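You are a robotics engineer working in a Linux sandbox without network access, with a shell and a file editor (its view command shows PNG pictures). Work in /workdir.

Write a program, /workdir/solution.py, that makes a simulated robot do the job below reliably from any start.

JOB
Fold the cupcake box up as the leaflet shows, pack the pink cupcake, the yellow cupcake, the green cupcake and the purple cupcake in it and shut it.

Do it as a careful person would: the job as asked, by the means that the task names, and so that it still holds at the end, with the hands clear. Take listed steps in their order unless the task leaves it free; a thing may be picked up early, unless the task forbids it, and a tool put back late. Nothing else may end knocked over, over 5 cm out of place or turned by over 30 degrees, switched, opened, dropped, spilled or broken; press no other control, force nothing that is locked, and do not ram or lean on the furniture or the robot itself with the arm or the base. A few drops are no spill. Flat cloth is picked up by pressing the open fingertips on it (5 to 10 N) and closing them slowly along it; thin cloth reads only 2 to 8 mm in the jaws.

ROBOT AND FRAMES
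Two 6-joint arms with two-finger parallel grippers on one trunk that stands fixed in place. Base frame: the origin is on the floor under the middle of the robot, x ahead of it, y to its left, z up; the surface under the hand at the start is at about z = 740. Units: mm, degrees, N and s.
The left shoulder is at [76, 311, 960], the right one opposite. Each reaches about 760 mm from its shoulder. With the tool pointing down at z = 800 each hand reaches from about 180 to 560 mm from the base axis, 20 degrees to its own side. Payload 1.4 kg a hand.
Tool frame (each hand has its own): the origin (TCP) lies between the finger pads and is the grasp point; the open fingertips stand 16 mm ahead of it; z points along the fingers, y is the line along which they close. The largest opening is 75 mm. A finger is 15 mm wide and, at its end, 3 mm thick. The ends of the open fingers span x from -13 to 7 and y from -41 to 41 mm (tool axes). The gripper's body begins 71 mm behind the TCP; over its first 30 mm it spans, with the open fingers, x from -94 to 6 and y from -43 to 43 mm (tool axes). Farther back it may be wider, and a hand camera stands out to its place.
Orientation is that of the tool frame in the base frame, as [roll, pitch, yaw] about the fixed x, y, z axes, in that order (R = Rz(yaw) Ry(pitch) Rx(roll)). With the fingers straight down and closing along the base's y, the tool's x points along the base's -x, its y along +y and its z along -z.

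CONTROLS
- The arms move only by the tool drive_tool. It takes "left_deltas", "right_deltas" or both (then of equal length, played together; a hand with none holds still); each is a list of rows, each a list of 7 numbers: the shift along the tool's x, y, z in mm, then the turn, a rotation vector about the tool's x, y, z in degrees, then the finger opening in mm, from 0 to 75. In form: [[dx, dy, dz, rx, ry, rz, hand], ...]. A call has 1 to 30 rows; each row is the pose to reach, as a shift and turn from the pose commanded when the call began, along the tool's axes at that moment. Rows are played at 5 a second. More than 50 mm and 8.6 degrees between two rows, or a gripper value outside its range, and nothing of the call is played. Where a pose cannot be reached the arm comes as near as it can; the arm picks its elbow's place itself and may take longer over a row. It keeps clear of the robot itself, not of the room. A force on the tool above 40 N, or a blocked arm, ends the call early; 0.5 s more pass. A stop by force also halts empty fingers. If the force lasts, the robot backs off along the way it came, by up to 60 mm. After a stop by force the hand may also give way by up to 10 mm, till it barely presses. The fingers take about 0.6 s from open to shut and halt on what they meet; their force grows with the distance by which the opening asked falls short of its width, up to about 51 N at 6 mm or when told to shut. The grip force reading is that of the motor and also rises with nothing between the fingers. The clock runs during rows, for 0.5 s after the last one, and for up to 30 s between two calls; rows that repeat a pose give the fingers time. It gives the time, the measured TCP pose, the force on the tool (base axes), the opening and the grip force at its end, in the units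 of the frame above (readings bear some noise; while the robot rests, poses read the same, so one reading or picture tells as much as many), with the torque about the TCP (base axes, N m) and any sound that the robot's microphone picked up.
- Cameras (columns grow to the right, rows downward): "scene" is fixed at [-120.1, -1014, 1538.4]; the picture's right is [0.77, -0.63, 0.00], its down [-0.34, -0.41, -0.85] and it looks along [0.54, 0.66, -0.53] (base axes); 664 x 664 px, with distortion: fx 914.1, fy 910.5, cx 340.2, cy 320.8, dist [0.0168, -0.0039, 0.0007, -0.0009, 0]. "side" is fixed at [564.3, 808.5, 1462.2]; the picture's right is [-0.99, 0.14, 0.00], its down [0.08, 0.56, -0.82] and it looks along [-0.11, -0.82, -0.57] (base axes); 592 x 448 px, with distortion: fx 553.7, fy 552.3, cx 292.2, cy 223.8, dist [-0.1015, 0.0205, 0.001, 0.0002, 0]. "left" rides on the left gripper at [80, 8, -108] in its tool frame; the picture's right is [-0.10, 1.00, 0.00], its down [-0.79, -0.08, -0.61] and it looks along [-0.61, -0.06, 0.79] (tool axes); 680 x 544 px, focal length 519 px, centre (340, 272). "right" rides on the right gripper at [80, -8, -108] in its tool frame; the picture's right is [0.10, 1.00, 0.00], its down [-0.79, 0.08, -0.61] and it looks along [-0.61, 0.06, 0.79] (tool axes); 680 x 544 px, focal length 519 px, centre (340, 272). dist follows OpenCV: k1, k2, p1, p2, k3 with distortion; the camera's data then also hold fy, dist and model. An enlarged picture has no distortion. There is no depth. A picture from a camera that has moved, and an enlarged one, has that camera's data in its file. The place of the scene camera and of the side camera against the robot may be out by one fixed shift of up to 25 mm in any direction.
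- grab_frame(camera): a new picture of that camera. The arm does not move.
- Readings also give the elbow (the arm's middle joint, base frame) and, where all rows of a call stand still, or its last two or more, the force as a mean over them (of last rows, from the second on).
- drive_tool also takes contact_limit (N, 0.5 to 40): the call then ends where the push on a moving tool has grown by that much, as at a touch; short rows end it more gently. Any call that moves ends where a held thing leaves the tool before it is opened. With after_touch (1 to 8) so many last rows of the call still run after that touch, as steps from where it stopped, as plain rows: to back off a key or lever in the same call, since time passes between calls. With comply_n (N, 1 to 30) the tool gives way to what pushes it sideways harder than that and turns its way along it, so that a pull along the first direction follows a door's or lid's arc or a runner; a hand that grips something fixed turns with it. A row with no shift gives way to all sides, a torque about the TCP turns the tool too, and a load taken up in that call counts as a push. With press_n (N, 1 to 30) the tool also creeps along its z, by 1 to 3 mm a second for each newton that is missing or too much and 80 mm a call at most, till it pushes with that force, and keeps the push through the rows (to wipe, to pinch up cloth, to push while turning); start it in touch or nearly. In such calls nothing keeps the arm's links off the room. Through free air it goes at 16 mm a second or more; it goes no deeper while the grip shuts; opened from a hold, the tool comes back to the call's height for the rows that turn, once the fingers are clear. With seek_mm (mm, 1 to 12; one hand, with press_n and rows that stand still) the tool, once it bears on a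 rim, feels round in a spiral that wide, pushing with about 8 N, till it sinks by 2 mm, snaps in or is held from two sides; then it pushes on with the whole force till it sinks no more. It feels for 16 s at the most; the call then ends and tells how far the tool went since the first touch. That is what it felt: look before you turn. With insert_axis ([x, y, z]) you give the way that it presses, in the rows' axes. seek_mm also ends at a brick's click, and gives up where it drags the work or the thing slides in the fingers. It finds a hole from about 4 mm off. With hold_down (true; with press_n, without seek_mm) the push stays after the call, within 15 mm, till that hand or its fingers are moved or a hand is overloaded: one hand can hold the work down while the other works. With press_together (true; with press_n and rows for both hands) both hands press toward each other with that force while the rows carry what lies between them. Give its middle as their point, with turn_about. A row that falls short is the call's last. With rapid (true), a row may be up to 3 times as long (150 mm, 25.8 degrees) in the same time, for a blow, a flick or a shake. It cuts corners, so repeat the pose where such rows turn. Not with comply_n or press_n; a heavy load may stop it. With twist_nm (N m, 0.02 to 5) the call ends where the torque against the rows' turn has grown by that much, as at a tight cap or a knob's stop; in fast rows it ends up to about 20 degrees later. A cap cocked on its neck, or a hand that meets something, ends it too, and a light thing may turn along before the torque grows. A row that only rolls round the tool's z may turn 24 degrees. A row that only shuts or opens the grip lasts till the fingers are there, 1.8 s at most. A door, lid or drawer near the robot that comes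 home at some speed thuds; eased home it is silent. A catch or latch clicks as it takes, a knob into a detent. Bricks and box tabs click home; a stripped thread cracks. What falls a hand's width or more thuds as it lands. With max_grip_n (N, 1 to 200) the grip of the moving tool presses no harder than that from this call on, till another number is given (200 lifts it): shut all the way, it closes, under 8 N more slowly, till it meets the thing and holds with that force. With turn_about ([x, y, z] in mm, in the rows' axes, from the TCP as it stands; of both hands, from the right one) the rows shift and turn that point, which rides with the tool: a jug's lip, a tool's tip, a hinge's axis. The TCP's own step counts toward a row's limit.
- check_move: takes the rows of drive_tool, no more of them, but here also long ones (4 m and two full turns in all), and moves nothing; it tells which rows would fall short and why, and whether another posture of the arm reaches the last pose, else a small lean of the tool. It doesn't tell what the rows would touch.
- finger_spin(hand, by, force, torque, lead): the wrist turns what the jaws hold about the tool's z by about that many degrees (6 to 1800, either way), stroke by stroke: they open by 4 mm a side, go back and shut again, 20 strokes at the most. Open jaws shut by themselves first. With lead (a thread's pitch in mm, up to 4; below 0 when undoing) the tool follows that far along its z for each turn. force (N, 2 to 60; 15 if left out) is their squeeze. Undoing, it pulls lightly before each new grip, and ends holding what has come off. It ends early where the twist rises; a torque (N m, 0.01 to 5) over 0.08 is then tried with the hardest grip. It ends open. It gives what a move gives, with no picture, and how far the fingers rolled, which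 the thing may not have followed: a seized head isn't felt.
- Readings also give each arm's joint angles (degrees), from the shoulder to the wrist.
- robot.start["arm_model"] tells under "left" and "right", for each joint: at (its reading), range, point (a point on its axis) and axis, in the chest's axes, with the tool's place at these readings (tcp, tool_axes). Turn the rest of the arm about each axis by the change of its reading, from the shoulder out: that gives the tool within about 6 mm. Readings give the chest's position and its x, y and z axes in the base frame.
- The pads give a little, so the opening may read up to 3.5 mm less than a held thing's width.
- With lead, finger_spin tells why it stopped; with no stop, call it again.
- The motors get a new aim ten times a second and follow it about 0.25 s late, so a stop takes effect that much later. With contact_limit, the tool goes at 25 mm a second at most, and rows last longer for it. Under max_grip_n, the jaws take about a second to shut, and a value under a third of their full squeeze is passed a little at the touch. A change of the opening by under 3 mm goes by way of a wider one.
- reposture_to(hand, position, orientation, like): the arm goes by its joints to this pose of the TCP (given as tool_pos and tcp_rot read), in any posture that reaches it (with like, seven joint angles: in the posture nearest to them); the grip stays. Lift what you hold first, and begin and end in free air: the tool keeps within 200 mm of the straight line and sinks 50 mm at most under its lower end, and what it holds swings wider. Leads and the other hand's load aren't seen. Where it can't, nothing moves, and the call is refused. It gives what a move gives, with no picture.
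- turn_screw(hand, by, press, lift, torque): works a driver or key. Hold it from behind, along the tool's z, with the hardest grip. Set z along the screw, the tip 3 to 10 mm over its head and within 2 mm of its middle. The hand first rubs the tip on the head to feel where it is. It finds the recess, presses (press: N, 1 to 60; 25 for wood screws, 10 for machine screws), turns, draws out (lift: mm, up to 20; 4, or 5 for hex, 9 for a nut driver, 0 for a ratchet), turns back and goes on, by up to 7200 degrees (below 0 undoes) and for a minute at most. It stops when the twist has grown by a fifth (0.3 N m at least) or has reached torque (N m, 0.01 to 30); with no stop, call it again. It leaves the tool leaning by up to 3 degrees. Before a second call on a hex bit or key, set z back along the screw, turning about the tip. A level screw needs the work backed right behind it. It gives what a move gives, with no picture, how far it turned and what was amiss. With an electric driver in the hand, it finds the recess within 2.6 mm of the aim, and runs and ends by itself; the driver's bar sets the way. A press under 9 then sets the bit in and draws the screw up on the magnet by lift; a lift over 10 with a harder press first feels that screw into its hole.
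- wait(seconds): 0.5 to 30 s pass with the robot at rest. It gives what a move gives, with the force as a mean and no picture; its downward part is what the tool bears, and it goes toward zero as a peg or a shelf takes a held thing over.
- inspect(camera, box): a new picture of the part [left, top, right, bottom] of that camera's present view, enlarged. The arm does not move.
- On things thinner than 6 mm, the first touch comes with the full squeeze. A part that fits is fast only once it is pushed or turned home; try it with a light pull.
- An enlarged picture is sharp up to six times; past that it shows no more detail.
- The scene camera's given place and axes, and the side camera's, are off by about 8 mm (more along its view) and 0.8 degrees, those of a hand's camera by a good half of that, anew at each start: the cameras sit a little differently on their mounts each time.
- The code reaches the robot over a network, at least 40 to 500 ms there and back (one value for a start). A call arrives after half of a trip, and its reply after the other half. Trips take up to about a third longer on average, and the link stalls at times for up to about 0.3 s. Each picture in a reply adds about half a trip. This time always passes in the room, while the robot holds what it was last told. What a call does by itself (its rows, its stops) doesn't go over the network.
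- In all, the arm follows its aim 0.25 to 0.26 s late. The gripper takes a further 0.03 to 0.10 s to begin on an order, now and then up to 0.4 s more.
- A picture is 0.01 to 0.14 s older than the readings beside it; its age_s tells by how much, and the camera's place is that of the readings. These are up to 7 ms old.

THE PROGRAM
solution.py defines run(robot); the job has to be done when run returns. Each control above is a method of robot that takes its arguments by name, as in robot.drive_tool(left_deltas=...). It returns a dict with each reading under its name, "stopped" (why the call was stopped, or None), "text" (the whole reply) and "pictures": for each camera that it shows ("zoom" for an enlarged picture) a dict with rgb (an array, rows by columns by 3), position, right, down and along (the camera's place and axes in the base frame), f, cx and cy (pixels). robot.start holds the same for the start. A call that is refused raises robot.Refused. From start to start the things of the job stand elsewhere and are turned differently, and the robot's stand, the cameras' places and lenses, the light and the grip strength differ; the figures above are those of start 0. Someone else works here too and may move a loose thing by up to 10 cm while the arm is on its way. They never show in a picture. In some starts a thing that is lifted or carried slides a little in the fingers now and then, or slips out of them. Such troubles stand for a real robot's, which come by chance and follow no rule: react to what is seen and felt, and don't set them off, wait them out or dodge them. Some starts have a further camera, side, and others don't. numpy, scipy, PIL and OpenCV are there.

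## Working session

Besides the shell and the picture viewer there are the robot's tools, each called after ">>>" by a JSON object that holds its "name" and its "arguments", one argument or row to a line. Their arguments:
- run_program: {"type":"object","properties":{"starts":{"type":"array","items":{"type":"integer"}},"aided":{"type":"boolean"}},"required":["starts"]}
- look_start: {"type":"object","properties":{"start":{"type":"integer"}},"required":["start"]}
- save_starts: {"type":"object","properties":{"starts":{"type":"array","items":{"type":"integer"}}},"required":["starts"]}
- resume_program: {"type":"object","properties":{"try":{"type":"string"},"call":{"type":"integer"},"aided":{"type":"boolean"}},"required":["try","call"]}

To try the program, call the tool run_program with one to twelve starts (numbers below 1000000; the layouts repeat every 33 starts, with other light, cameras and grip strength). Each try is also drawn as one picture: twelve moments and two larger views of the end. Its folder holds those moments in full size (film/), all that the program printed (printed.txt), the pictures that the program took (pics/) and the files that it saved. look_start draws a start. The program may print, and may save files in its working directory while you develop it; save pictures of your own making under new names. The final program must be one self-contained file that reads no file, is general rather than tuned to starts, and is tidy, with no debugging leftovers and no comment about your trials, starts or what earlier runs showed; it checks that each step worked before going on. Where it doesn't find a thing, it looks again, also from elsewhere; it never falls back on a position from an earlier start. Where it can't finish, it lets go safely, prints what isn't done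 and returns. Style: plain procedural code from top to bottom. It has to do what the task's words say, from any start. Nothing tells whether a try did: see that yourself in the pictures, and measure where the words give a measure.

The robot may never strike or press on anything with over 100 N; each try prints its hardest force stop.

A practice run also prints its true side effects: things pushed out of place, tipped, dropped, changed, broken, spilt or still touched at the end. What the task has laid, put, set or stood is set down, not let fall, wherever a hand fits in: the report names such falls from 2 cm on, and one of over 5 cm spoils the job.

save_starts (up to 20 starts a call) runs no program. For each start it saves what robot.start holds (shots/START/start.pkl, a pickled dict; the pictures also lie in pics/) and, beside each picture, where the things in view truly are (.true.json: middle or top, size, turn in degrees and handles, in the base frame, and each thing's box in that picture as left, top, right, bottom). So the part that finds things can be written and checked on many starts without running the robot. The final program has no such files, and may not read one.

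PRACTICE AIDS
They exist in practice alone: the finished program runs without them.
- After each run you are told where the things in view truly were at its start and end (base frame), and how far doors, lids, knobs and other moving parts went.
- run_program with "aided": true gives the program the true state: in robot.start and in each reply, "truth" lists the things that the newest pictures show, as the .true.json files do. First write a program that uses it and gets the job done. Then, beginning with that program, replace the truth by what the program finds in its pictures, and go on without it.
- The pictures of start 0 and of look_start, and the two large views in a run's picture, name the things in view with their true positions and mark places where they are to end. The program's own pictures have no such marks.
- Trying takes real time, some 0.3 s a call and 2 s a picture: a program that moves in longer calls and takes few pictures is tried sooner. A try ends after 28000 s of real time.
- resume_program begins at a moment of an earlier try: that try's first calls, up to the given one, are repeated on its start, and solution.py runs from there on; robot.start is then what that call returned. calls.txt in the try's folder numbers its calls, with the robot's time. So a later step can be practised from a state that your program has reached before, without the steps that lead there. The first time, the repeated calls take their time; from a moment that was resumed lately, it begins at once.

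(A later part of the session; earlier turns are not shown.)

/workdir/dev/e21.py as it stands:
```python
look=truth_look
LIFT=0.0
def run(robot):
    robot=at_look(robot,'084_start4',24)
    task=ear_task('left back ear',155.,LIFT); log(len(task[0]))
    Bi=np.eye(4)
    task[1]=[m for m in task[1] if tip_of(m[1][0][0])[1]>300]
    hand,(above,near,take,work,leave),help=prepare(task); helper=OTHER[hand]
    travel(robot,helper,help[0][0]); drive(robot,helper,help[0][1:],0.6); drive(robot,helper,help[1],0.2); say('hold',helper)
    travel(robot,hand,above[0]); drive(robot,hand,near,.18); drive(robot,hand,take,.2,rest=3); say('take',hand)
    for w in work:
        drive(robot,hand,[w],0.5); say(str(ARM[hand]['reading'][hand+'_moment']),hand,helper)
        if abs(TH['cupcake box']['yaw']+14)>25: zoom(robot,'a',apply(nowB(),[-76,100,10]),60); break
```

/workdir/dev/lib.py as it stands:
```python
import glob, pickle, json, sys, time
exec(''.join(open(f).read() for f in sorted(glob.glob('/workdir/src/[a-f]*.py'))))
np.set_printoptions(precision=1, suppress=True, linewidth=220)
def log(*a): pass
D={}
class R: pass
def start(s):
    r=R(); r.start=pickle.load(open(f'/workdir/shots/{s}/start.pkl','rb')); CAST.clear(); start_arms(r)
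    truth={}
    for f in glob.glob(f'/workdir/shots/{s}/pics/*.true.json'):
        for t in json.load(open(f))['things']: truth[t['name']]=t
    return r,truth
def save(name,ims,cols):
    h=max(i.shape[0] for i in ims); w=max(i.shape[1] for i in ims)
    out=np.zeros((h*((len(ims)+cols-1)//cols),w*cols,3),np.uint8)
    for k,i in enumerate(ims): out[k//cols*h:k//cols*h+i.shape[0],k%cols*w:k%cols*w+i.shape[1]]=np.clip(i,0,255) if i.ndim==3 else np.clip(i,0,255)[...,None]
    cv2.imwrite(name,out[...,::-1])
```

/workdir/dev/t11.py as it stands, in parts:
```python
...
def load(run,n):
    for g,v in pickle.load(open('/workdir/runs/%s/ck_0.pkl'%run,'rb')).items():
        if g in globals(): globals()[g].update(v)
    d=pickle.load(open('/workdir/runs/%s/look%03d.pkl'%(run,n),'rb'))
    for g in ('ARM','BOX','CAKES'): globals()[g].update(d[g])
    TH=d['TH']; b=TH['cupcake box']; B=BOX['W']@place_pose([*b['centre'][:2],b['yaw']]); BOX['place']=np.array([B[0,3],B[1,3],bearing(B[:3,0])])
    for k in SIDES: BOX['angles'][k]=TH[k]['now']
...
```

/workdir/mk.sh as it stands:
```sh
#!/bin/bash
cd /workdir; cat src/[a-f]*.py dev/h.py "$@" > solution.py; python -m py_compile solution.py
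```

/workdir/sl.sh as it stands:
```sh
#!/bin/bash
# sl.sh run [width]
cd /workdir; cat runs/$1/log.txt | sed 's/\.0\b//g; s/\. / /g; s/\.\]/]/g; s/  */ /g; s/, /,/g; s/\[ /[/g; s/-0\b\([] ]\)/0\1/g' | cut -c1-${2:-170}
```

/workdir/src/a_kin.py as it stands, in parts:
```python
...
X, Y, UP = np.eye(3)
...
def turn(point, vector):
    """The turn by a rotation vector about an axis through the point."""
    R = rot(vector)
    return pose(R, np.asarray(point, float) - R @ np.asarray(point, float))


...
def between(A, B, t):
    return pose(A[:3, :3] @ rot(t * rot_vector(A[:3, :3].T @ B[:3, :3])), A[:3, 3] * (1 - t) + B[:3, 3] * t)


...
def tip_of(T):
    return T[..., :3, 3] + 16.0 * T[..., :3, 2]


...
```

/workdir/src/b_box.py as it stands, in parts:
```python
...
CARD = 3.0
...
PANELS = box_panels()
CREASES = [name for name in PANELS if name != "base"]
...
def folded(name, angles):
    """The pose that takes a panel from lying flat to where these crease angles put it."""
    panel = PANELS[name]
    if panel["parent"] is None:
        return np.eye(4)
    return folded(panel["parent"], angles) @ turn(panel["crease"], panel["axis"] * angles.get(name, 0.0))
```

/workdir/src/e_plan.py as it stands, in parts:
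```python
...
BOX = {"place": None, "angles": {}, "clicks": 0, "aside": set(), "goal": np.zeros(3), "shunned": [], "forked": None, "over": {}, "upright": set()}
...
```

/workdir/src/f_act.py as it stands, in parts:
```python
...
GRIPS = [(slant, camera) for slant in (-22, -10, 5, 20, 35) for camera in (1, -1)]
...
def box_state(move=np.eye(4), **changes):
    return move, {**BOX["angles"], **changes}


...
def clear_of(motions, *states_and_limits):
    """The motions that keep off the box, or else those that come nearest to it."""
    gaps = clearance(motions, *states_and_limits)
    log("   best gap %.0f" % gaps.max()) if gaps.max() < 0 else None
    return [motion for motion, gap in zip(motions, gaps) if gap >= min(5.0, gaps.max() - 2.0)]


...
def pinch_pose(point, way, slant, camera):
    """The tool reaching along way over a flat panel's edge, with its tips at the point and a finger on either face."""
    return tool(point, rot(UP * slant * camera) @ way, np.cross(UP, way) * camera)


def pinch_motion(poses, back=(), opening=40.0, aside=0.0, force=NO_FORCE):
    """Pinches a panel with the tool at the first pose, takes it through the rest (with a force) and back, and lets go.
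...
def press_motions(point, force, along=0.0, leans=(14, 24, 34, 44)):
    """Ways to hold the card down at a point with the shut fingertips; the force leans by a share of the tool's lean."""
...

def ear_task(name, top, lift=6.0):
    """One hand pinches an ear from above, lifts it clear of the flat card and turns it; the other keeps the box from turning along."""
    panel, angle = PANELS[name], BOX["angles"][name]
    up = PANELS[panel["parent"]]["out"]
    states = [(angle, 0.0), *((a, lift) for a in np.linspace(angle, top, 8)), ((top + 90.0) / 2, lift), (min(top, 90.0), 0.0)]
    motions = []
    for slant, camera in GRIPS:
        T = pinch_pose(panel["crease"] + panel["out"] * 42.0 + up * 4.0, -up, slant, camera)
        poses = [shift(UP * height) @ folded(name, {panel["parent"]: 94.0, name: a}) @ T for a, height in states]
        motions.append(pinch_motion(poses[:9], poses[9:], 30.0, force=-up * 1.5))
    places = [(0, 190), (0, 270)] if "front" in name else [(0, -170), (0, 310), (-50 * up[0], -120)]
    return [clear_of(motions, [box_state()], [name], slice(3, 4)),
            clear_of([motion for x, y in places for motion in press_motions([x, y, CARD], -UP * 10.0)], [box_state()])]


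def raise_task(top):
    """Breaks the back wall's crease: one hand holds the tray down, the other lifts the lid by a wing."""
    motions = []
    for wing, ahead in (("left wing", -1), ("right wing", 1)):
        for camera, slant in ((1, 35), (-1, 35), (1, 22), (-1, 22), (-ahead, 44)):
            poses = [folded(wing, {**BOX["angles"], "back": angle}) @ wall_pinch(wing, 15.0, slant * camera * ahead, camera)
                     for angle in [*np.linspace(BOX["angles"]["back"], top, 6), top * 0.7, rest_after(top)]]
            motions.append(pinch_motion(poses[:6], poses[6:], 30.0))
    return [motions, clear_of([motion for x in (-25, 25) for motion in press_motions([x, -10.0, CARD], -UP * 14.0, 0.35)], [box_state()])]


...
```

```bash
cd /workdir; r=$(ls -t runs | head -1); echo $r; ./sl.sh $r 220
```

```text
085_start4
6
 way right [1,112] margin 15
hold t819 l [-2 313 1] e [-2 3 -4] F [-3 -1 -10] w0 
take t826 r [-85 120 36] e [1 -1 2] F [1 0 -1] w2 box(501,-276,744,-13 t2) B=2 ls=92 
[-0.14,-0.45,-0.07] t828 r [-85 119 36] e [2 -1 2] F [0 0 -2] w2 l [-2 312 1] e [-2 2 -4] F [0 -1 -8] w0 box(502,-276,744,-13 t2) 
[-0.09,-0.46,0.81] t830 r [-73 118 35] e [-5 0 3] F [3 1 -1] w3 l [-3 312 1] e [0 3 -4] F [0 0 -8] w0 box(499,-275,745,-14 t2) lbe=3 
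[-0.23,-0.21,1.32] t832 r [-71 117 34] e [-26 14 3] F [3 -2 -4] w6 l [-19 315 1] e [7 10 -4] F [-3 1 -6] w0 box(476,-266,744,-23 t2) 
[-0.08,-0.37,0.11] t834 r [-42 101 35] e [5 3 4] F [4 2 -1] w2 l [-22 317 1] e [5 6 -4] F [-1 0 -7] w0 box(495,-277,743,-19 t1) lbe=53 
[-0.06,-0.24,0.23] t836 r [-34 86 34] e [6 3 4] F [2 1 0] w2 l [-18 318 1] e [5 6 -4] F [-1 1 -8] w0 box(497,-278,742,-18 t1) lbe=77 
[-0.07,-0.22,0.08] t838 r [-33 67 35] e [8 1 4] F [1 1 0] w2 l [-18 318 1] e [5 6 -4] F [-1 0 -9] w0 box(497,-278,742,-18 t0) lbe=102 
[-0.09,-0.14,0.07] t841 r [-41 50 35] e [8 1 4] F [0 -1 0] w2 l [-19 317 1] e [5 6 -4] F [-1 -1 -8] w0 box(498,-278,742,-18 t0) lbe=126 
[0.01,0.01,0.09] t843 r [-54 39 35] e [8 1 4] F [2 2 -1] w2 l [-19 317 1] e [5 6 -4] F [-1 0 -8] w0 box(498,-278,742,-18 t1) lbe=149 
```

```bash
cd /workdir && sed -i 's/^LIFT=0.0/LIFT=7.0/' dev/e21.py && ./mk.sh dev/e21.py
```

```text
(no output)
```

>>> {"name": "resume_program", "arguments": {
  "try": "084_start4",
  "call": 308,
  "aided": true
}}

```text
start 4: the program ran to its end; ended at 843 s after 15 calls; force stops 0; side effects: cake box flap is still touched; cake box left back ear is still touched; picture: runs/086_start4/film.png
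truly, at the start (base frame, mm): cupcake box middle [532.0, -214.0, 741.0], turned 167.0 degrees; pink cupcake middle [487.0, 117.0, 761.0], turned 62.0 degrees; cupcake box inside top [532.0, -215.0, 743.0], turned 167.0 degrees; yellow cupcake middle [640.0, 244.0, 761.0], turned 156.0 degrees; green cupcake middle [624.0, 85.0, 761.0], turned 104.0 degrees; purple cupcake middle [463.0, 33.0, 761.0], turned 130.0 degrees; cupcake box right front ear middle [455.0, -86.0, 741.0], turned to -0.0 degrees (shut 90.0, open 0.0); cupcake box right side middle [432.0, -191.0, 741.0], turned to -0.0 degrees (shut 90.0, open 0.0); cupcake box right back ear middle [408.0, -296.0, 741.0], turned to 0.0 degrees (shut 90.0, open 0.0); cupcake box inner wall middle [569.0, -50.0, 741.0], turned to -0.0 degrees (shut 90.0, open 0.0); cupcake box wall top middle [563.0, -79.0, 741.0], turned to -0.0 degrees (shut 90.0, open 0.0); cupcake box front wall middle [556.0, -108.0, 741.0], turned to -0.0 degrees (shut 90.0, open 0.0); cupcake box back wall middle [509.0, -319.0, 741.0], turned to -0.0 degrees (shut 90.0, open 0.0); cupcake box right lid wing middle [395.0, -403.0, 741.0], turned to 0.0 degrees (shut 90.0, open 0.0)
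truly, at the end (base frame, mm): cupcake box middle [508.0, -277.0, 748.0], turned -12.0 degrees; pink cupcake middle [488.0, 341.0, 761.0], turned 11.0 degrees; cupcake box inside top [508.0, -276.0, 749.0], turned -12.0 degrees; yellow cupcake middle [557.0, 344.0, 761.0], turned 156.0 degrees; green cupcake middle [580.0, 264.0, 761.0], turned 115.0 degrees; purple cupcake middle [509.0, 261.0, 761.0], turned 60.0 degrees; cupcake box lid flap middle [572.0, 25.0, 741.0], turned to 1.6 degrees (shut 90.0, open 0.0); cupcake box left back ear middle [457.0, -214.0, 773.0], turned to 156.0 degrees (shut 90.0, open 0.0); cupcake box left side middle [434.0, -261.0, 775.0], turned to 91.9 degrees (shut 90.0, open 0.0); cupcake box back wall middle [531.0, -171.0, 746.0], turned to -0.6 degrees (shut 90.0, open 0.0); cupcake box lid middle [552.0, -71.0, 744.0], turned to -0.5 degrees (shut 90.0, open 0.0); cupcake box left front ear middle [447.0, -343.0, 774.0], turned to 91.1 degrees (shut 90.0, open 0.0); cupcake box left lid wing middle [462.0, -48.0, 744.0], turned to 1.1 degrees (shut 90.0, open 0.0); cupcake box right lid wing middle [643.0, -87.0, 744.0], turned to 1.0 degrees (shut 90.0, open 0.0); cupcake box right side middle [583.0, -293.0, 775.0], turned to 89.8 degrees (shut 90.0, open 0.0); cupcake box right back ear middle [614.0, -191.0, 773.0], turned to -17.8 degrees (shut 90.0, open 0.0)
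truly, parts that move: cupcake box right front ear turns from 90 (shut) to 0 (open) degrees: -0 at the start, -0 to 87.8 on the way, 87.8 at the end; cupcake box right side turns from 90 (shut) to 0 (open) degrees: -0 at the start, -0 to 90.1 on the way, 89.8 at the end; cupcake box right back ear turns from 90 (shut) to 0 (open) degrees: 0 at the start, -17.8 to 0 on the way, -17.8 at the end; cupcake box inner wall turns from 90 (shut) to 0 (open) degrees: -0 at the start, -0 to 0.9 on the way, 0.9 at the end; cupcake box wall top turns from 90 (shut) to 0 (open) degrees: -0 at the start, -0 to 1.3 on the way, 1.3 at the end; cupcake box front wall turns from 90 (shut) to 0 (open) degrees: -0 at the start, -0 to -0 on the way, -0 at the end; cupcake box back wall turns from 90 (shut) to 0 (open) degrees: -0 at the start, -0.6 to 1.6 on the way, -0.6 at the end; cupcake box right lid wing turns from 90 (shut) to 0 (open) degrees: 0 at the start, 0 to 1 on the way, 1 at the end
```

```bash
cd /workdir; r=$(ls -t runs | head -1); echo $r; ./sl.sh $r 220
```

```text
086_start4
7
 way right [1,112] margin 15
hold t819 l [-2 312 1] e [-2 2 -4] F [-1 -1 -11] w0 
take t826 r [-84 119 35] e [1 -1 1] F [3 1 -1] w2 box(500,-276,744,-13 t1) ls=92 
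[-0.03,-0.37,-0.02] t827 r [-85 120 37] e [2 -1 -4] F [-2 -1 2] w2 l [-3 313 1] e [-2 2 -4] F [-1 0 -8] w0 box(502,-277,745,-13 t2) 
[-0.08,-0.43,0.03] t829 r [-68 117 37] e [4 -3 -3] F [1 0 0] w2 l [-5 312 1] e [-2 2 -4] F [-1 1 -9] w0 box(504,-277,748,-13 t3) B=2 lbe=12 
[-0.02,-0.45,0.11] t832 r [-51 113 37] e [4 -2 -2] F [-1 -1 1] w2 l [-1 313 1] e [-2 2 -4] F [0 0 -8] w0 box(505,-278,748,-12 t3) lbe=36 
[-0.16,-0.54,0.1] t834 r [-40 98 37] e [6 -3 0] F [2 2 0] w2 l [-2 312 2] e [-2 2 -4] F [0 -1 -9] w0 box(507,-278,749,-12 t3) L=2 lbe=60 
[-0.13,-0.46,0.23] t836 r [-34 83 38] e [7 -3 1] F [1 1 1] w2 l [-3 313 2] e [-2 2 -3] F [-1 -1 -10] w0 box(507,-279,747,-12 t2) B=0 lbe=82 
[-0.1,-0.38,0.09] t838 r [-35 64 39] e [7 -3 2] F [2 1 1] w2 l [-1 312 2] e [-1 3 -3] F [-2 -1 -9] w0 box(506,-277,748,-12 t1) L=0 lbe=108 
[-0.16,-0.32,0.14] t840 r [-45 48 40] e [8 -3 3] F [2 2 0] w2 l [-3 312 1] e [-1 3 -4] F [-1 0 -8] w0 box(508,-277,748,-12 t1) P=2 lbe=132 
[-0.05,-0.02,0.05] t843 r [-59 38 40] e [8 -3 2] F [1 1 0] w2 l [-3 312 1] e [-1 3 -4] F [-1 0 -9] w0 lbe=156 
```

```bash
cd /workdir && python - <<'E'
s=open('src/f_act.py').read()
old=s[s.index("def ear_task"):s.index("def raise_task")]
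new='''def ear_task(name, top):
    """One hand pinches an ear from above and turns it inwards, the other keeps the box from turning along.

    That end of the box is lifted a little, so that the ear does not catch on the flat wall beside it."""
    panel, angle = PANELS[name], BOX["angles"][name]
    up, lift = PANELS[panel["parent"]]["out"], turn(-panel["out"] * 81.5, panel["axis"] * 3.5)
    states = [(angle, 0.0), *((a, np.clip(2.0 - a / 45.0, 0.3, 1.0)) for a in np.linspace(angle, top, 8)), ((top + 90.0) / 2, 0.3), (90.0, 0.0)]
    motions = []
    for slant, camera in GRIPS:
        T = pinch_pose(panel["crease"] + panel["out"] * 42.0 + up * 4.0, -up, slant, camera)
        poses = [between(np.eye(4), lift, share) @ folded(name, {panel["parent"]: 94.0, name: a}) @ T for a, share in states]
        motions.append(pinch_motion(poses[:9], poses[9:], 30.0, force=-up * 1.5))
    places = [(0, 190), (0, 270)] if "front" in name else [(0, -170), (-50 * up[0], -120), (0, -110)]
    return [clear_of(motions, [box_state()], [name], slice(3, 4)),
            clear_of([motion for x, y in places for motion in press_motions([x, y, CARD], -UP * 10.0)], [box_state()])]


'''
open('src/f_act.py','w').write(s.replace(old,new))
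E
python - <<'E'
import sys; sys.path.insert(0,'/workdir/dev')
from lib import *
start(0)
BOX['angles']=dict.fromkeys(CREASES,0.0); BOX['angles'].update({'left side':92,'right side':92}); BOX['place']=np.array([400.,-100,0])
for name in [n for n in CREASES if n.endswith('ear')]:
    for a in (-17,80):
        BOX['angles'][name]=a
        t=ear_task(name,155.); print(name,len(t[0]),len(t[1]),[round(tip_of(s[0])[2]) for s in t[0][0][3]])
    BOX['angles'][name]=0
E
cat src/d_see.py; sed -n 1,45p src/a_kin.py | grep -n "^def \|^[A-Z_]* =" ; cat dev/t11.py | head -30
```

```text
right front ear 6 222 [46, 45, 43, 39, 33, 33, 33, 34]
right front ear 6 222 [33, 33, 33, 33, 33, 33, 34, 34]
right back ear 6 215 [46, 45, 43, 39, 33, 33, 33, 34]
right back ear 6 215 [33, 33, 33, 33, 33, 33, 34, 34]
left front ear 6 222 [46, 45, 43, 39, 33, 33, 33, 34]
left front ear 6 222 [33, 33, 33, 33, 33, 33, 34, 34]
left back ear 6 215 [46, 45, 43, 39, 33, 33, 33, 34]
left back ear 6 215 [33, 33, 33, 33, 33, 33, 34, 34]


# ---------------------------------------------------------------- pictures

CARD_COLOUR = np.array([0.47, 0.18])  # log(R/B) and log(R/G), against the grey table
CAST = {}
FIXED = {}  # what takes each fixed camera from its given pose to its true one


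PLATE = np.array([[x, y, z] for x in (-60.0, 172.0) for y in (-415.0, 415.0) for z in (840.0, 905.0)])


def robot_mask(view, camera):
    """Where the robot's own plate, mast and arms hide the table."""
    mask = np.zeros(view["value"].shape, np.uint8)
    balls = [(np.array([-25.0, 0.0, z]), 40.0) for z in range(900, 1700, 25)]
    for hand in SIDE.keys() - {camera}:
        T = tool_pose(hand)
        q = joints_at(hand, T)
        links = np.vstack([shoulder(hand) - UP * 50.0, chain(hand, q)[1][1:5]])
        balls += [*zip(arm_balls(hand, q), RADII + 12.0), *((point, 34.0) for point in apply(T, [[x, y, z] for y in (-42, 42) for x, z in ((-5, -10), (-50, -60))]))]
        balls += [(a + (b - a) * t, 50.0) for a, b in zip(links, links[1:]) for t in np.linspace(0.0, 1.0, 10)]
    for point, radius in balls:
        depth = apply(inverse(view["C"]), point)[2]
        if depth > 2.0 * radius:
            cv2.circle(mask, np.round(project(view, point)).astype(int).tolist(), int(radius * view["K"][0, 0] / depth), 1, -1)
    if apply(inverse(view["C"]), PLATE)[:, 2].min() > 50.0:
        cv2.fillConvexPoly(mask, cv2.convexHull(np.round(project(view, PLATE)).astype(np.int32)), 1)
    return mask > 0


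def true_camera(camera, given):
    if camera in ARM:
        return corrected(camera, given @ inverse(ARM[camera]["given mount"])) @ ARM[camera]["mount"]
    return FIXED.get(camera, np.eye(4)) @ given


def lens_of(picture):
    return np.array([[picture["f"], 0, picture["cx"] - 0.5], [0, picture.get("fy", picture["f"]), picture["cy"] - 0.5], [0, 0, 1.0]])


def view_of(picture, camera):
    """A picture without distortion, with its colours measured against grey, and its camera's true pose."""
    K, rgb, given = lens_of(picture), picture["rgb"], camera_pose(picture)
    if picture.get("dist") is not None:
        rgb = cv2.undistort(rgb, K, np.asarray(picture["dist"], float))
    rgb = cv2.GaussianBlur(rgb.astype(np.float32), (0, 0), 0.8) + 2.0
    view = {"camera": camera, "K": K, "given": given, "C": true_camera(camera, given), "rgb": rgb, "value": rgb.mean(-1)}
    view["seen"] = ~robot_mask(view, camera)
    if camera in ARM and ARM[camera]["fingers"] is not None:
        view["seen"] &= ~ARM[camera]["fingers"]
    colour = np.log(rgb[..., :1] / rgb[..., [2, 1]])
    if camera not in CAST:
        middle = cv2.warpPerspective(np.ones((100, 150), np.uint8), table_homography(view, (300, -450), 4.0), rgb.shape[1::-1])
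        grey = (np.abs(colour) < [0.27, 0.16]).all(-1) & (view["value"] > 75) & (view["value"] < 200)
        grey = grey & (middle > 0) if (grey & (middle > 0)).sum() > 1500 else grey
        CAST[camera] = np.median(colour[grey], axis=0) if grey.any() else np.zeros(2)
    view["colour"] = colour - CAST[camera].astype(np.float32)
    warm, red = view["colour"][..., 0], view["colour"][..., 1]
    view["card"] = (warm > 0.3) & (warm < 0.72) & (np.abs(red - 0.4 * warm) < 0.04) & (view["value"] > 35)
    return view


def grab(robot, camera):
    return view_of(robot.grab_frame(camera=camera)["pictures"][camera], camera)


def enlarge(robot, camera, points):
    """An enlarged view of these points from a fixed camera; None if it does not see them."""
    picture = CAMERAS[camera]
    size = np.array(picture["rgb"].shape[1::-1])
    pixels = project({"K": lens_of(picture)}, points, true_camera(camera, camera_pose(picture)))
    low, high = np.clip(pixels.min(0), 0, size), np.clip(pixels.max(0), 0, size)
    if (high - low).min() < 20:
        return None
    return view_of(robot.inspect(camera=camera, box=[int(edge) for edge in (*low, *high)])["pictures"]["zoom"], camera)


def project(view, points, C=None):
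    local = apply(inverse(view["C"] if C is None else C), points) @ view["K"].T
    return local[..., :2] / np.maximum(local[..., 2:], 1.0)


def table_homography(view, corner, cell, height=0.0):
    """Takes a map's column (along y) and row (along x) to the picture's pixels."""
    to_world = np.array([[0, cell, corner[0]], [cell, 0, corner[1]], [0, 0, TABLE_Z + height], [0, 0, 1.0]])
    return view["K"] @ inverse(view["C"])[:3] @ to_world


MAP_CORNER, MAP_CELL, MAP_SHAPE = np.array([-100.0, -900.0]), 4.0, (325, 425)


def from_above(view, image, height=0.0):
    """An image of this view drawn on the map of the table; zero where the camera does not see."""
    H = table_homography(view, MAP_CORNER, MAP_CELL, height)
    rows, columns = np.indices(MAP_SHAPE)
    ahead = H[2, 0] * columns + H[2, 1] * rows + H[2, 2] > 50.0
    return ahead * cv2.warpPerspective(image.astype(np.float32) * view["seen"], H, MAP_SHAPE[::-1],
                                       flags=cv2.INTER_LINEAR | cv2.WARP_INVERSE_MAP)


def sample(image, pixels, outside=0.0):
    return ndimage.map_coordinates(image, [pixels[..., 1], pixels[..., 0]], order=1, cval=outside, output=float)


def find_blank(views, near=None, radius=60.0, turns=range(-180, 180, 4)):
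    """The place where the flat blank's outline best fits the card in these views, and how well (1 at most)."""
    evidence = sum(from_above(v, 2.0 * v["card"] - (v["value"] > 65), CARD) for v in views)
    evidence = np.clip(evidence, -1, 1).astype(np.float32)
    allowed = np.ones(MAP_SHAPE, bool)
    if near is not None:
        allowed = np.linalg.norm(np.indices(MAP_SHAPE).transpose(1, 2, 0) * MAP_CELL + MAP_CORNER - near[:2], axis=-1) < radius
    best = (-1.0, None)
    for angle in turns:
        shape = np.zeros((191, 191), np.uint8)
        for panel in PANELS.values():
            cells = (panel["outline"] @ rot(UP * angle).T)[:, 1::-1] / MAP_CELL + 95
            cv2.fillPoly(shape, [np.round(cells * 16).astype(np.int32)], 1, shift=4)
        inner = shape - cv2.erode(shape, np.ones((13, 13), np.uint8)) * 0.7
        template = (inner - (cv2.dilate(shape, np.ones((11, 11), np.uint8)) - shape)).astype(np.float32)
        score = cv2.filter2D(evidence, -1, template, borderType=cv2.BORDER_CONSTANT) * allowed / np.abs(template).sum()
        cell = np.unravel_index(score.argmax(), MAP_SHAPE)
        if score[cell] > best[0]:
            best = (score[cell], np.array([*(MAP_CORNER + MAP_CELL * np.array(cell)), angle]))
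    return best[1], best[0]


def panel_edges(panel, spacing=4.0):
    """Points along a flat panel's outline, and the way out at each."""
    points, normals = [], []
    for a, b in zip(panel["outline"], np.roll(panel["outline"], -1, 0)):
        length = np.linalg.norm(b - a)
        for along in np.arange(3.0, length - 2.5, spacing) if length > 9 else []:
            points.append(a + (b - a) * along / length)
            normals.append(np.cross(b - a, UP) / length)
    return np.array(points).reshape(-1, 3), np.array(normals).reshape(-1, 3)


EDGES = {name: panel_edges(panel) for name, panel in PANELS.items()}


def silhouette(view, place, angles):
    mask = np.zeros(view["value"].shape, np.uint8)
    for name, panel in PANELS.items():
        corners = np.vstack([panel["outline"] + UP * CARD / 2, panel["outline"] - UP * CARD / 2])
        pixels = project(view, apply(place_pose(place) @ folded(name, angles), corners))
        cv2.fillConvexPoly(mask, cv2.convexHull(np.round(np.clip(pixels, -3000, 3000) * 16).astype(np.int32)), 1, shift=4)
    return mask


def outline_matches(view, place, angles, reach):
    """Points of the box's silhouette, each with the pixel, within reach, where card gives way to table."""
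    mask = silhouette(view, place, angles)
    warmth = view["rgb"][..., 0] - view["rgb"][..., 2]
    span = np.arange(-reach - 3, reach + 3.1, 0.5)
    matches, expected = {}, 0
    for name, (points, normals) in EDGES.items():
        T = place_pose(place) @ folded(name, angles)
        pixels = project(view, apply(T, points))
        along = project(view, apply(T, points + np.cross(UP, normals))) - pixels
        across = along[:, ::-1] * [1, -1] / np.maximum(np.linalg.norm(along, axis=1, keepdims=True), 1e-6)
        across *= np.where(sample(mask, pixels + 7 * across) > sample(mask, pixels - 7 * across), -1, 1)[:, None]
        outward = ((project(view, apply(T, points + UP)) - pixels) * across).sum(1)
        points = points + np.sign(outward)[:, None] * UP * CARD / 2
        pixels = project(view, apply(T, points))
        line = pixels[:, None] + span[None, :, None] * across[:, None]
        free = (sample(mask, pixels[:, None] + np.linspace(3, max(reach, 9), 4)[None, :, None] * across[:, None]).max(1) < 0.5)
        free &= sample(view["seen"], line[:, ::4]).min(1) > 0.99
        if not free.any():
            continue
        line, points, pixels, across = line[free], points[free], pixels[free], across[free]
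        profile = sample(warmth, line)
        fall = (profile[:, :-4] - profile[:, 4:])[:, 4:-4]
        fall *= (sample(view["card"], line)[:, :-12] > 0.5) & (sample(view["colour"][..., 0], line)[:, 12:] < 0.25)
        peak = np.clip(fall.argmax(1), 1, fall.shape[1] - 2)
        before, top, after = (fall[np.arange(len(peak)), peak + i] for i in (-1, 0, 1))
        offset = span[6:-6][peak] + np.clip(0.25 * (before - after) / np.minimum(before - 2 * top + after, -1e-6), -0.25, 0.25)
        good = top > 7
        matches[name] = (points[good], (pixels + offset[:, None] * across)[good], across[good])
        expected += free.sum()
    return matches, expected


def outline_errors(view, matches, place, angles, C):
    B = place_pose(place)
    return np.concatenate([np.zeros(0)] + [((project(view, apply(B @ folded(name, angles), points), C) - pixels) * across).sum(1)
                                           for name, (points, pixels, across) in matches.items()])


def fit_camera(view, place):
    """Moves the view's camera till the flat blank fits its picture. Returns the matches, or None if it does not fit."""
    for reach in (30, 18, 9, 5, 3):
        matches, expected = outline_matches(view, place, {}, reach)

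        def errors(x):
            C = view["C"] @ pose(rot(x[:3]), x[3:])
            return np.r_[outline_errors(view, matches, place, {}, C), x[:3] * 0.5, x[3:] * 0.1]

        fit = least_squares(errors, np.zeros(6), loss="cauchy", f_scale=max(reach / 8, 0.6))
        view["C"] = view["C"] @ pose(rot(fit.x[:3]), fit.x[3:])
    close = (np.abs(fit.fun[:-6]) < 1.0).sum()
    return matches if close > max(70, 0.55 * expected) else None


def find_fingers(views):
    """The mask of a hand's own open fingers, dark in all its views, and the pixels of their tips."""
    relative = np.max([v["value"] / np.median(v["value"][:180]) for v in views], axis=0)
    dark = ndimage.binary_opening(relative < 0.62, iterations=2)
    mask, tips = np.zeros(dark.shape, np.uint8), []
    for left, right in ((0, 340), (340, 680)):
        labels = ndimage.label(dark[110:420, left:right])[0]
        if not labels.any():
            return None, None
        rows, columns = np.nonzero(labels == np.bincount(labels.ravel())[1:].argmax() + 1)
        pixels = np.stack([columns + left, rows + 110], 1)
        cv2.fillConvexPoly(mask, cv2.convexHull(np.vstack([pixels, [[left * 2, 420]]]).astype(np.int32)), 1)
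        tips.append([pixels[rows <= rows.min() + 3, 0].mean(), rows.min() + 109.5])
    mask[410:] = 1
    return ndimage.binary_dilation(mask, iterations=5), np.array(tips)


def calibrate(sightings, tips, place):
    """Fits each arm's joint offsets, base and camera mount, and the blank's place, to fitted views of the blank."""
    spread = np.array([2.0] * 6 + [0.4] * 3 + [3.5] * 3 + [0.5] * 3 + [8.0, 8.0, 4.0])

    def errors(x):
        out = [x[:36]]
        for hand, values in zip(SIDE, x[:36].reshape(2, 18) * spread):
            arm = ARM[hand]
            arm["offsets"] = values[:6]
            arm["mount"] = arm["given mount"] @ pose(rot(values[6:9]), values[9:12])
            arm["base"] = shift(values[15:]) @ turn(shoulder(hand), values[12:15])
            for view, seen_from in sightings[hand]:
                T = place_pose(place + x[36:]) @ seen_from @ inverse(arm["mount"])
                model = corrected(hand, view["given"] @ inverse(arm["given mount"]))
                out += [(tip_of(T) - tip_of(model)) / 1.5, rot_vector(T[:3, :3] @ model[:3, :3].T) / 0.35]
            if tips[hand] is not None:
                pixels = project(sightings[hand][0][0], [[6.5, -39.0, 16.0], [6.5, 39.0, 16.0]], arm["mount"])
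                out.append((pixels - tips[hand]).ravel() / 2.0)
        return np.concatenate(out)

    x = least_squares(errors, np.zeros(39), loss="soft_l1", f_scale=2.0, max_nfev=25).x
    errors(x)
    return place + x[36:]


def viewpoints(hand, target, distance):
    """Reachable tool poses whose camera sees the target above the fingers."""
    poses = []
    for angle in range(-180, 180, 20):
        for pitch in (-20, 0, 20):
            for roll in (-25, 0, 25):
                T = pose(rot(UP * angle) @ rot(X * roll) @ rot(Y * pitch) @ tool(NO_FORCE, -UP, X)[:3, :3], NO_FORCE)
                poses.append(shift(target - apply(T @ ARM[hand]["mount"], distance * unit([0.0, -0.27, 1.0]))) @ T)
    poses = np.array(poses)
    return poses[reach_margin(hand, poses) > 8.0]
9:TABLE_Z = 740.0
11:SIDE = {"left": 1.0, "right": -1.0}
12:OTHER = {"left": "right", "right": "left"}
17:def unit(v):
22:def rot(vector):
27:def rot_vector(R):
31:def pose(R, p):
37:def shift(d):
41:def turn(point, vector):
exec(open('/workdir/dev/lib.py').read())
import re
def log(*a): pass
def load(run,n):
    for g,v in pickle.load(open('/workdir/runs/%s/ck_0.pkl'%run,'rb')).items():
        if g in globals(): globals()[g].update(v)
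    d=pickle.load(open('/workdir/runs/%s/look%03d.pkl'%(run,n),'rb'))
    for g in ('ARM','BOX','CAKES'): globals()[g].update(d[g])
    TH=d['TH']; b=TH['cupcake box']; B=BOX['W']@place_pose([*b['centre'][:2],b['yaw']]); BOX['place']=np.array([B[0,3],B[1,3],bearing(B[:3,0])])
    for k in SIDES: BOX['angles'][k]=TH[k]['now']
for s in (0,1,4,5,11):
    run='083_start%d'%s; L=open('/workdir/runs/%s/log.txt'%run).read().split('\n'); n=None; task=None
    for i,l in enumerate(L):
        m=re.match(r'look n(\d+)',l)
        if m: n=int(m[1])
        if l.startswith('=='): task=re.match(r"== squeeze_task \('(.*)', ([\d.]+)\)",l)
        w=re.match(r'   way (\w+) \[(\d+)\]',l)
        if w and task and not L[i+1].endswith('w40 ') and 'w40' not in L[i+1]:
            load(run,n); ms=squeeze_task(task[1],float(task[2]))[0]; h=w[1]; mo=[moved(place_pose(BOX['place']),p) for p in ms[min(int(w[2]),len(ms)-1)]]
            st=mo[1][-1:]+mo[3]
            off=[np.linalg.norm(aim_for(h,x)[:3,3]-aim_for(h,step(x[0],0))[:3,3]) for x in st]; g=np.array([give(h,x) for x in st])
            res=' '.join(L[i+1:i+4]); ww=re.search(r'work.*?w(\d+).*?s=(\d+)',res)
            print(s,h[0],w[2],'off %.0f %.0f %.0f'%(off[0],max(off),off[-1]),'bend',np.abs(g).max(0).round().astype(int),'cmd w%.0f'%st[-1][1],'BLOCKED' if 'blocked' in res else ww and ww.groups())
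```

```bash
cd /workdir && cat dev/v1.py; ls runs/08[2-4]*/look*.pkl | wc -l; ls runs/084_start13/look*.pkl | tr '\n' ' ' | sed 's/runs.084_start13.look//g; s/.pkl//g'; for r in runs/08[34]*; do python - $r <<'E'
import pickle,sys
d=pickle.load(open(sys.argv[1]+'/ck_0.pkl','rb')); print(sys.argv[1],list(d['CAMERAS']),list(d['FIXED']),end='; ')
E
done; python - <<'E'
import pickle,cv2,numpy as np
ims=[]
for n in (24,45,68):
    d=pickle.load(open('/workdir/runs/084_start13/look%03d.pkl'%n,'rb'))
    row=[]
    for c,p,_ in d['pics']:
        im=cv2.imdecode(p['rgb'],1); print(c,im.shape,round(p['f']))
        s=400/max(im.shape[:2]); im=cv2.resize(im,None,fx=s,fy=s,interpolation=cv2.INTER_AREA); o=np.zeros((400,400,3),np.uint8); o[:im.shape[0],:im.shape[1]]=im[:400,:400]; row.append(o)
    ims.append(np.hstack(row))
cv2.imwrite('/workdir/pics/v.png',np.vstack(ims))
E
```

```text
exec(open('/workdir/dev/lib.py').read())
d=pickle.load(open(sys.argv[1],'rb'))
ims=[cv2.imdecode(p['rgb'],1)[...,::-1] for c,p,_ in d['pics']]
print([(c,i.shape) for (c,p,_),i in zip(d['pics'],ims)])
save('pics/v.png',ims,2)
808
002 004 006 008 009 010 011 012 013 014 015 016 017 018 019 020 021 022 023 024 025 026 027 028 029 030 031 032 033 034 035 036 037 038 039 040 041 042 043 044 045 046 047 048 049 050 051 052 053 054 055 056 057 058 059 060 062 064 066 068 069 070 071 runs/083_start0 ['scene', 'right', 'left', 'side'] ['side', 'scene']; runs/083_start1 ['scene', 'right', 'left', 'side'] ['side', 'scene']; runs/083_start11 ['scene', 'right', 'left', 'side'] ['scene', 'side']; runs/083_start16 ['scene', 'right', 'left', 'side'] ['scene', 'side']; runs/083_start4 ['scene', 'right', 'left', 'side'] ['side', 'scene']; runs/083_start5 ['scene', 'right', 'left', 'side'] ['side', 'scene']; runs/084_start0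 ['scene', 'right', 'left', 'side'] ['scene', 'side']; runs/084_start1 ['scene', 'right', 'left', 'side'] ['scene', 'side']; runs/084_start11 ['scene', 'right', 'left', 'side'] ['side', 'scene']; runs/084_start13 ['scene', 'right', 'left', 'side'] ['side', 'scene']; runs/084_start4 ['scene', 'right', 'left', 'side'] ['side', 'scene']; runs/084_start5 ['scene', 'right', 'left', 'side'] ['side', 'scene']; runs/084_start7 ['scene', 'right', 'left', 'side'] ['side', 'scene']; scene (664, 664, 3) 2460
right (544, 680, 3) 519
left (544, 680, 3) 519
side (450, 592, 3) 1216
scene (664, 664, 3) 3250
right (544, 680, 3) 519
left (544, 680, 3) 519
side (450, 592, 3) 1641
scene (664, 664, 3) 3334
right (544, 680, 3) 519
left (544, 680, 3) 519
side (450, 592, 3) 2688
```

View /workdir/pics/v.png

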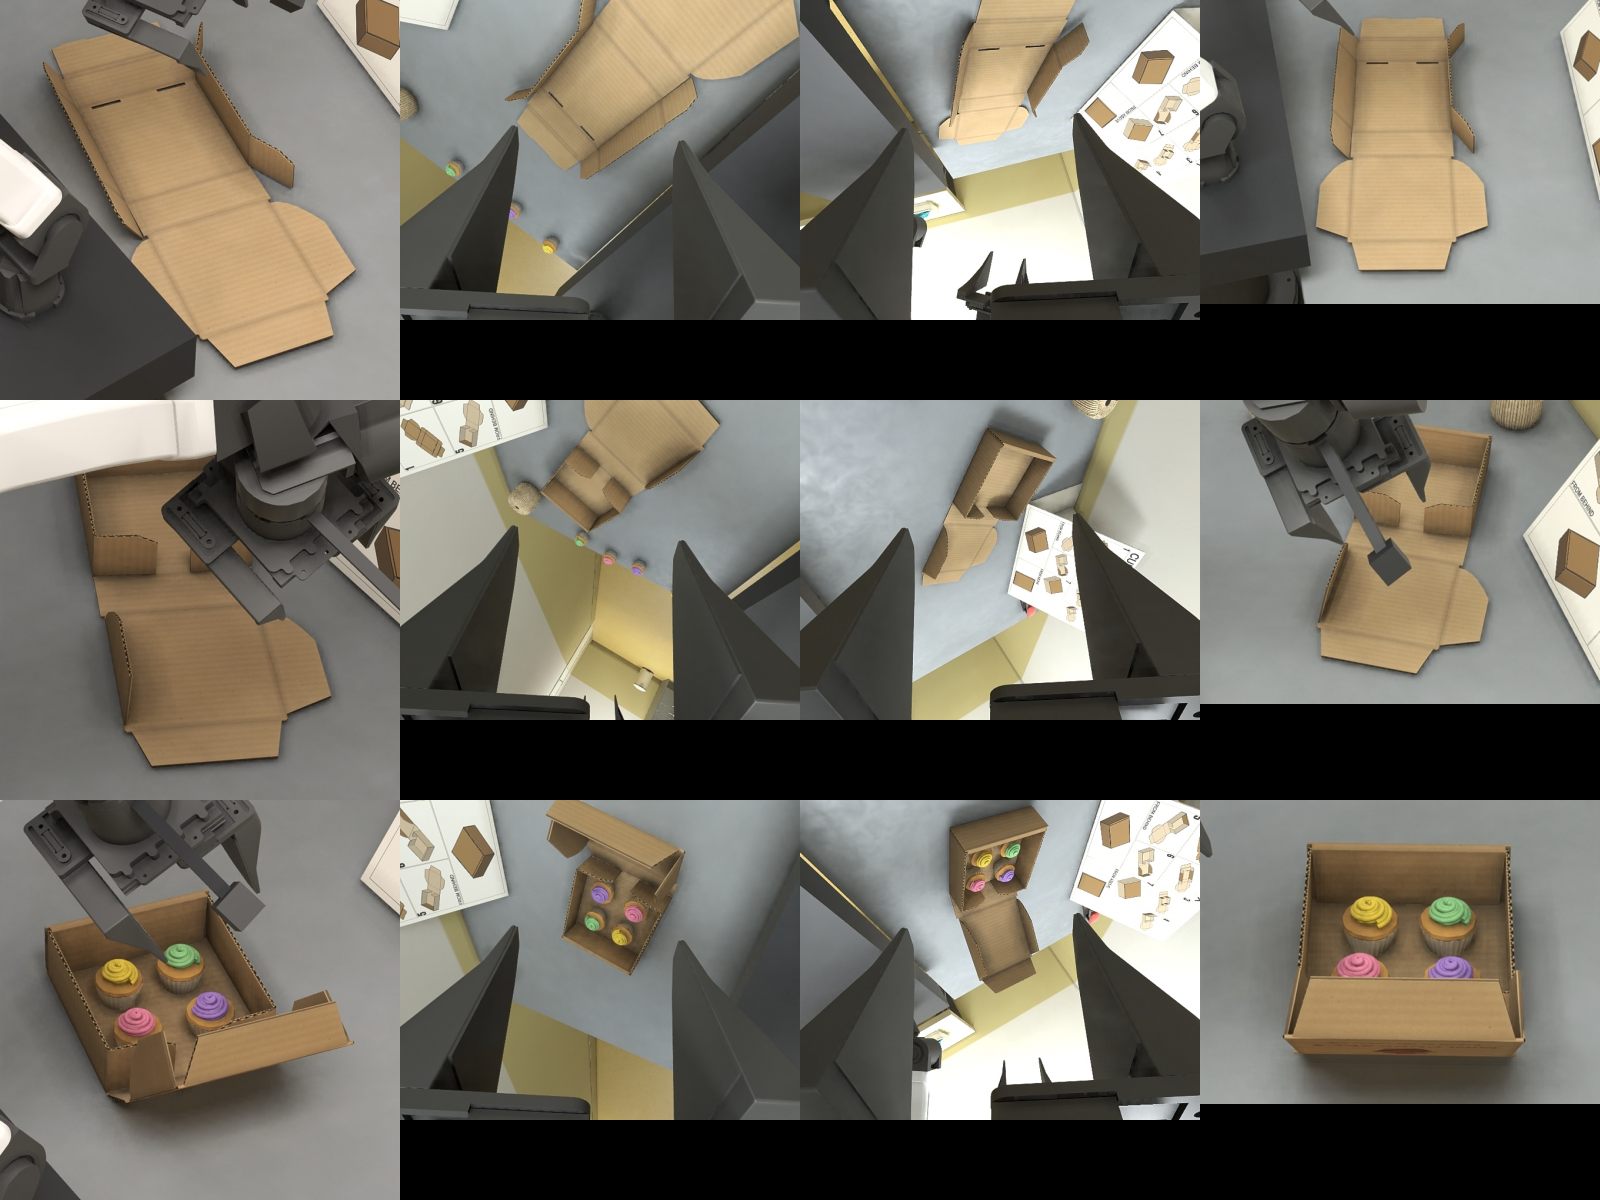

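```bash
cd /workdir && sed -n 1,75p src/a_kin.py | grep -v '^$'; cat src/f_cake.py
```

```text
import math
import cv2
import numpy as np
from scipy import ndimage
from scipy.optimize import least_squares
from scipy.spatial.transform import Rotation
TABLE_Z = 740.0
X, Y, UP = np.eye(3)
SIDE = {"left": 1.0, "right": -1.0}
OTHER = {"left": "right", "right": "left"}
# ---------------------------------------------------------------- poses
def unit(v):
    v = np.asarray(v, float)
    return v / np.linalg.norm(v)
def rot(vector):
    """Rotation matrix of a rotation vector given in degrees."""
    return cv2.Rodrigues(np.radians(np.asarray(vector, float)))[0]
def rot_vector(R):
    return np.degrees(Rotation.from_matrix(R).as_rotvec())
def pose(R, p):
    T = np.zeros(np.shape(R)[:-2] + (4, 4))
    T[..., :3, :3], T[..., :3, 3], T[..., 3, 3] = R, p, 1.0
    return T
def shift(d):
    return pose(np.eye(3), d)
def turn(point, vector):
    """The turn by a rotation vector about an axis through the point."""
    R = rot(vector)
    return pose(R, np.asarray(point, float) - R @ np.asarray(point, float))
def inverse(T):
    return pose(T[:3, :3].T, -T[:3, :3].T @ T[:3, 3])
def apply(T, points):
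    return np.asarray(points, float) @ T[:3, :3].T + T[:3, 3]
def between(A, B, t):
    return pose(A[:3, :3] @ rot(t * rot_vector(A[:3, :3].T @ B[:3, :3])), A[:3, 3] * (1 - t) + B[:3, 3] * t)
def wrap(angle):
    return (angle + 180.0) % 360.0 - 180.0
def sin(angle):
    return math.sin(math.radians(angle))
def cos(angle):
    return math.cos(math.radians(angle))
def heading(angle):
    return X * cos(angle) + Y * sin(angle)
def bearing(v):


# ---------------------------------------------------------------- the cupcakes

SLOTS = [np.array([x, y, CARD]) for y in (39.0, -25.0) for x in (-32.0, 32.0)]
SLANTS = (0, 12, 24, 35, 44, 50, 53, 55)
RELEASE = 54.0
WORK = np.array([400.0, -100.0, TABLE_Z])  # about where both arms reach the box


def packed(colour):
    return np.abs(apply(inverse(place_pose(BOX["place"])), CAKES[colour])[:2]).max() < 66.0


def cake_centre(slant):
    """Where in the tool's frame a cupcake is held: nearer the tips if the hand must stretch for it."""
    return np.array([-3.0, 0.0, 6.0] if slant < 40 else [-6.0, 0.0, 8.0])


def cake_motions(point, slant, opening):
    """Ways down to a cupcake that stands at the point, with the jaws level round its widest part."""
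    motions = []
    for camera in map(heading, range(0, 360, 10)):
        T = tool(NO_FORCE, -camera * sin(slant) - UP * cos(slant), camera)
        T = shift(point + UP * (20.0 if slant < 40 else 25.0) - apply(T, cake_centre(slant))) @ T
        motions.append([[step(shift(UP * height) @ T, opening) for height in (50.0, 25.0, 0.0)]])
    return motions


def best_grasp(hand, point, slant, opening, others):
    """The margin and the tool pose that suit a cupcake at the point best, between the box and the others."""
    B = place_pose(BOX["place"])
    motions = cake_motions(apply(inverse(B), point), slant, opening)
    gaps = clearance(motions, [box_state()], cakes=[apply(inverse(B), other) for other in others])
    margins = np.minimum(ease(hand, stacked(motions), B, others)[0], 3.0 * gaps + 3.0)
    return margins.max(), B @ motions[margins.argmax()][0][-1][0]


def best_transfer(start, goal, others):
    """The margin, the hand and the slant for taking a cupcake from start to goal."""
    ways = [(min(best_grasp(hand, start, slant, OPEN, others)[0], best_grasp(hand, goal, slant, RELEASE, others)[0], 12.0), hand, slant)
            for hand in SIDE for slant in SLANTS]
    return max(ways, key=lambda way: way[0] - 0.05 * way[2])


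def cake_route(hand, start, end, others):
    """Tool poses that carry a cupcake low over the table, rising only to pass the box and the other cupcakes."""
    a, b = joints_at(hand, start), joints_at(hand, end)
    tops = np.vstack([apply(place_pose(BOX["place"]) @ folded(name, BOX["angles"]), points) for name, (points, _) in EDGES.items()]
                     + [other + UP * 2.0 * CAKE for other in others])
    radii, poses = np.r_[RADII[:len(HULL) - 1], CAKE][:, None], []
    for share in np.linspace(0.0, 1.0, 2 + int(np.abs((b - a) * [4, 3, 2, 1, 1, 1]).max() / 8.0)):
        T = ARM[hand]["base"] @ chain(hand, a + (b - a) * share)[0]
        balls = apply(T, np.vstack([HULL[:-1], cake_centre(0)]))[:, None]
        near = np.linalg.norm((tops - balls)[..., :2], axis=-1) < radii + 55.0
        poses.append(shift(UP * (np.where(near, tops[:, 2], TABLE_Z) + radii + 14.0 - balls[..., 2]).max()) @ T)
    return poses


def spot_cake(robot, colour):
    """Looks for a cupcake from the resting hands and the fixed cameras, and then with the hands aimed elsewhere."""
    for target in ([*CAKES.get(colour, X * 450.0)[:2], TABLE_Z], [450, 250, TABLE_Z], [450, -250, TABLE_Z], [600, 0, TABLE_Z], [300, 0, TABLE_Z]):
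        for hand in SIDE:
            park(robot, hand, np.array(target, float))
        spot = find_cake([grab(robot, camera) for camera in CAMERAS], colour)
        if spot is not None:
            CAKES[colour] = spot
            return
    raise Trouble("the %s cupcake is not to be seen" % colour)


def cake_offset(robot, hand, colour):
    """How far a cupcake is from where it should be, as a hand's camera sees it; None if it does not.

    A camera that looks almost level tells only the offset across its line of sight."""
    view = grab(robot, hand)
    spot = find_cake([view], colour)
    if spot is None:
        return None
    miss, sight = spot - CAKES[colour], unit(spot + UP * FROSTING_HEIGHT - view["C"][:3, 3])
    if sight[2] < -0.65:
        return miss
    sideways = unit(np.cross(UP, sight))
    return sideways * (miss @ sideways)


def hover(robot, colour, goal, others):
    """Brings a hand over a cupcake till its camera shows it under the fingers. Returns the hand and its poses to pick and put."""
    for _ in range(4):
        margin, hand, slant = best_transfer(CAKES[colour], goal, others)
        log("   transfer", colour, CAKES[colour], goal, hand, slant, "margin %.0f" % margin)
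        if margin < -5.5:
            raise Trouble("the %s cupcake is out of reach" % colour)
        pick = best_grasp(hand, CAKES[colour], slant, OPEN, others)[1]
        make_way(robot, OTHER[hand])
        travel(robot, hand, step(shift(UP * 60.0) @ pick, OPEN))
        miss = cake_offset(robot, hand, colour); log("      miss", miss)
        if miss is not None and np.linalg.norm(miss) < 12.0:
            return hand, shift(miss) @ pick, best_grasp(hand, goal, slant, RELEASE, others)[1]
        if miss is None or slant > 40:
            spot_cake(robot, colour)
        else:
            CAKES[colour] = CAKES[colour] + miss
    raise Trouble("the %s cupcake is not where it seems to be" % colour)


def set_down(robot, hand, put):
    drive(robot, hand, [step(shift(UP * 15.0) @ put, 0.0)], 0.3)
    drive(robot, hand, [step(put, 0.0, -UP * 2.0)], 0.12, rest=2); say("down", hand)
    drive(robot, hand, [step(put, 0.0), step(put, RELEASE)], rest=3)
    drive(robot, hand, [step(shift(UP * 70.0) @ put, RELEASE)], 0.3, max_grip_n=200)


def transfer(robot, colour, goal):
    """Picks a cupcake up and sets it down at the goal."""
    others = [spot for other, spot in CAKES.items() if other != colour]
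    hand, pick, put = hover(robot, colour, goal, others)
    drive(robot, hand, [step(shift(UP * 45.0) @ pick, OPEN), step(pick, OPEN)], 0.3, rest=1); say("at", hand)
    drive(robot, hand, [step(pick, 0.0)], rest=8, max_grip_n=8); say("grip", hand)
    poses = cake_route(hand, pick, put, others)
    for part, pace in ((poses[:1], 0.3), (poses, 0.6)):
        if jaw_gap(hand) < 20.0:
            raise Trouble("the %s cupcake is not in the hand" % colour)
        drive(robot, hand, [step(T, 0.0) for T in part], pace, rest=2); say("over", hand)
    if jaw_gap(hand) < 20.0:
        raise Trouble("the %s cupcake slipped from the hand" % colour)
    set_down(robot, hand, put)
    CAKES[colour] = goal


def suits_packing(places):
    """Whether, at each place, the tray is near the cupcakes' arm and the lid on the far side from them."""
    middle = np.mean([spot for colour, spot in CAKES.items() if not packed(colour)], axis=0)
    hand = "left" if middle[1] > 0 else "right"
    towards = np.degrees(np.arctan2(middle[1] - places[:, 1], middle[0] - places[:, 0]))
    return (np.abs(wrap(towards - places[:, 2] + 90.0)) < 80.0) & (np.linalg.norm(places[:, :2] - shoulder(hand)[:2], axis=1) < 530.0)


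def spot_aside(colour):
    """A free spot for a cupcake, easy to reach and far from where the box is folded; None if it stands well enough."""
    def merit(points):
        reach = np.min([np.linalg.norm(points[..., :2] - shoulder(hand)[:2], axis=-1) for hand in SIDE], axis=0)
        return np.linalg.norm((points - WORK)[..., :2], axis=-1).clip(max=460.0) - 1.5 * np.maximum(reach - 520.0, 0.0)

    here, others = CAKES[colour], [spot for other, spot in CAKES.items() if other != colour]
    spots = np.column_stack([MAP_POINTS[::5, ::5].reshape(-1, 2), np.full(MAP_POINTS[::5, ::5, 0].size, TABLE_Z)])
    crowd = np.vstack([apply(place_pose(BOX["place"]), box_points(BOX["angles"])), *others])
    free = (map_value("table", spots) > 45.0) & (map_value("tall", spots) > 70.0) & (spots[:, 0] > 230.0) & (spots[:, 1] * (here[1] - WORK[1]) > 0)
    spots = spots[free & (np.linalg.norm((spots[:, None] - crowd)[..., :2], axis=-1).min(1) > 78.0) & (merit(spots) > merit(here) + 60.0)]
    pick = max(best_grasp(hand, here, slant, OPEN, others)[0] for hand in SIDE for slant in SLANTS)
    for spot in spots[np.argsort(0.05 * np.linalg.norm(spots - here, axis=1) - merit(spots))][:120:4]:
        if best_transfer(here, spot, others)[0] > min(3.0, pick - 1.0):
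            return spot
    return None
```

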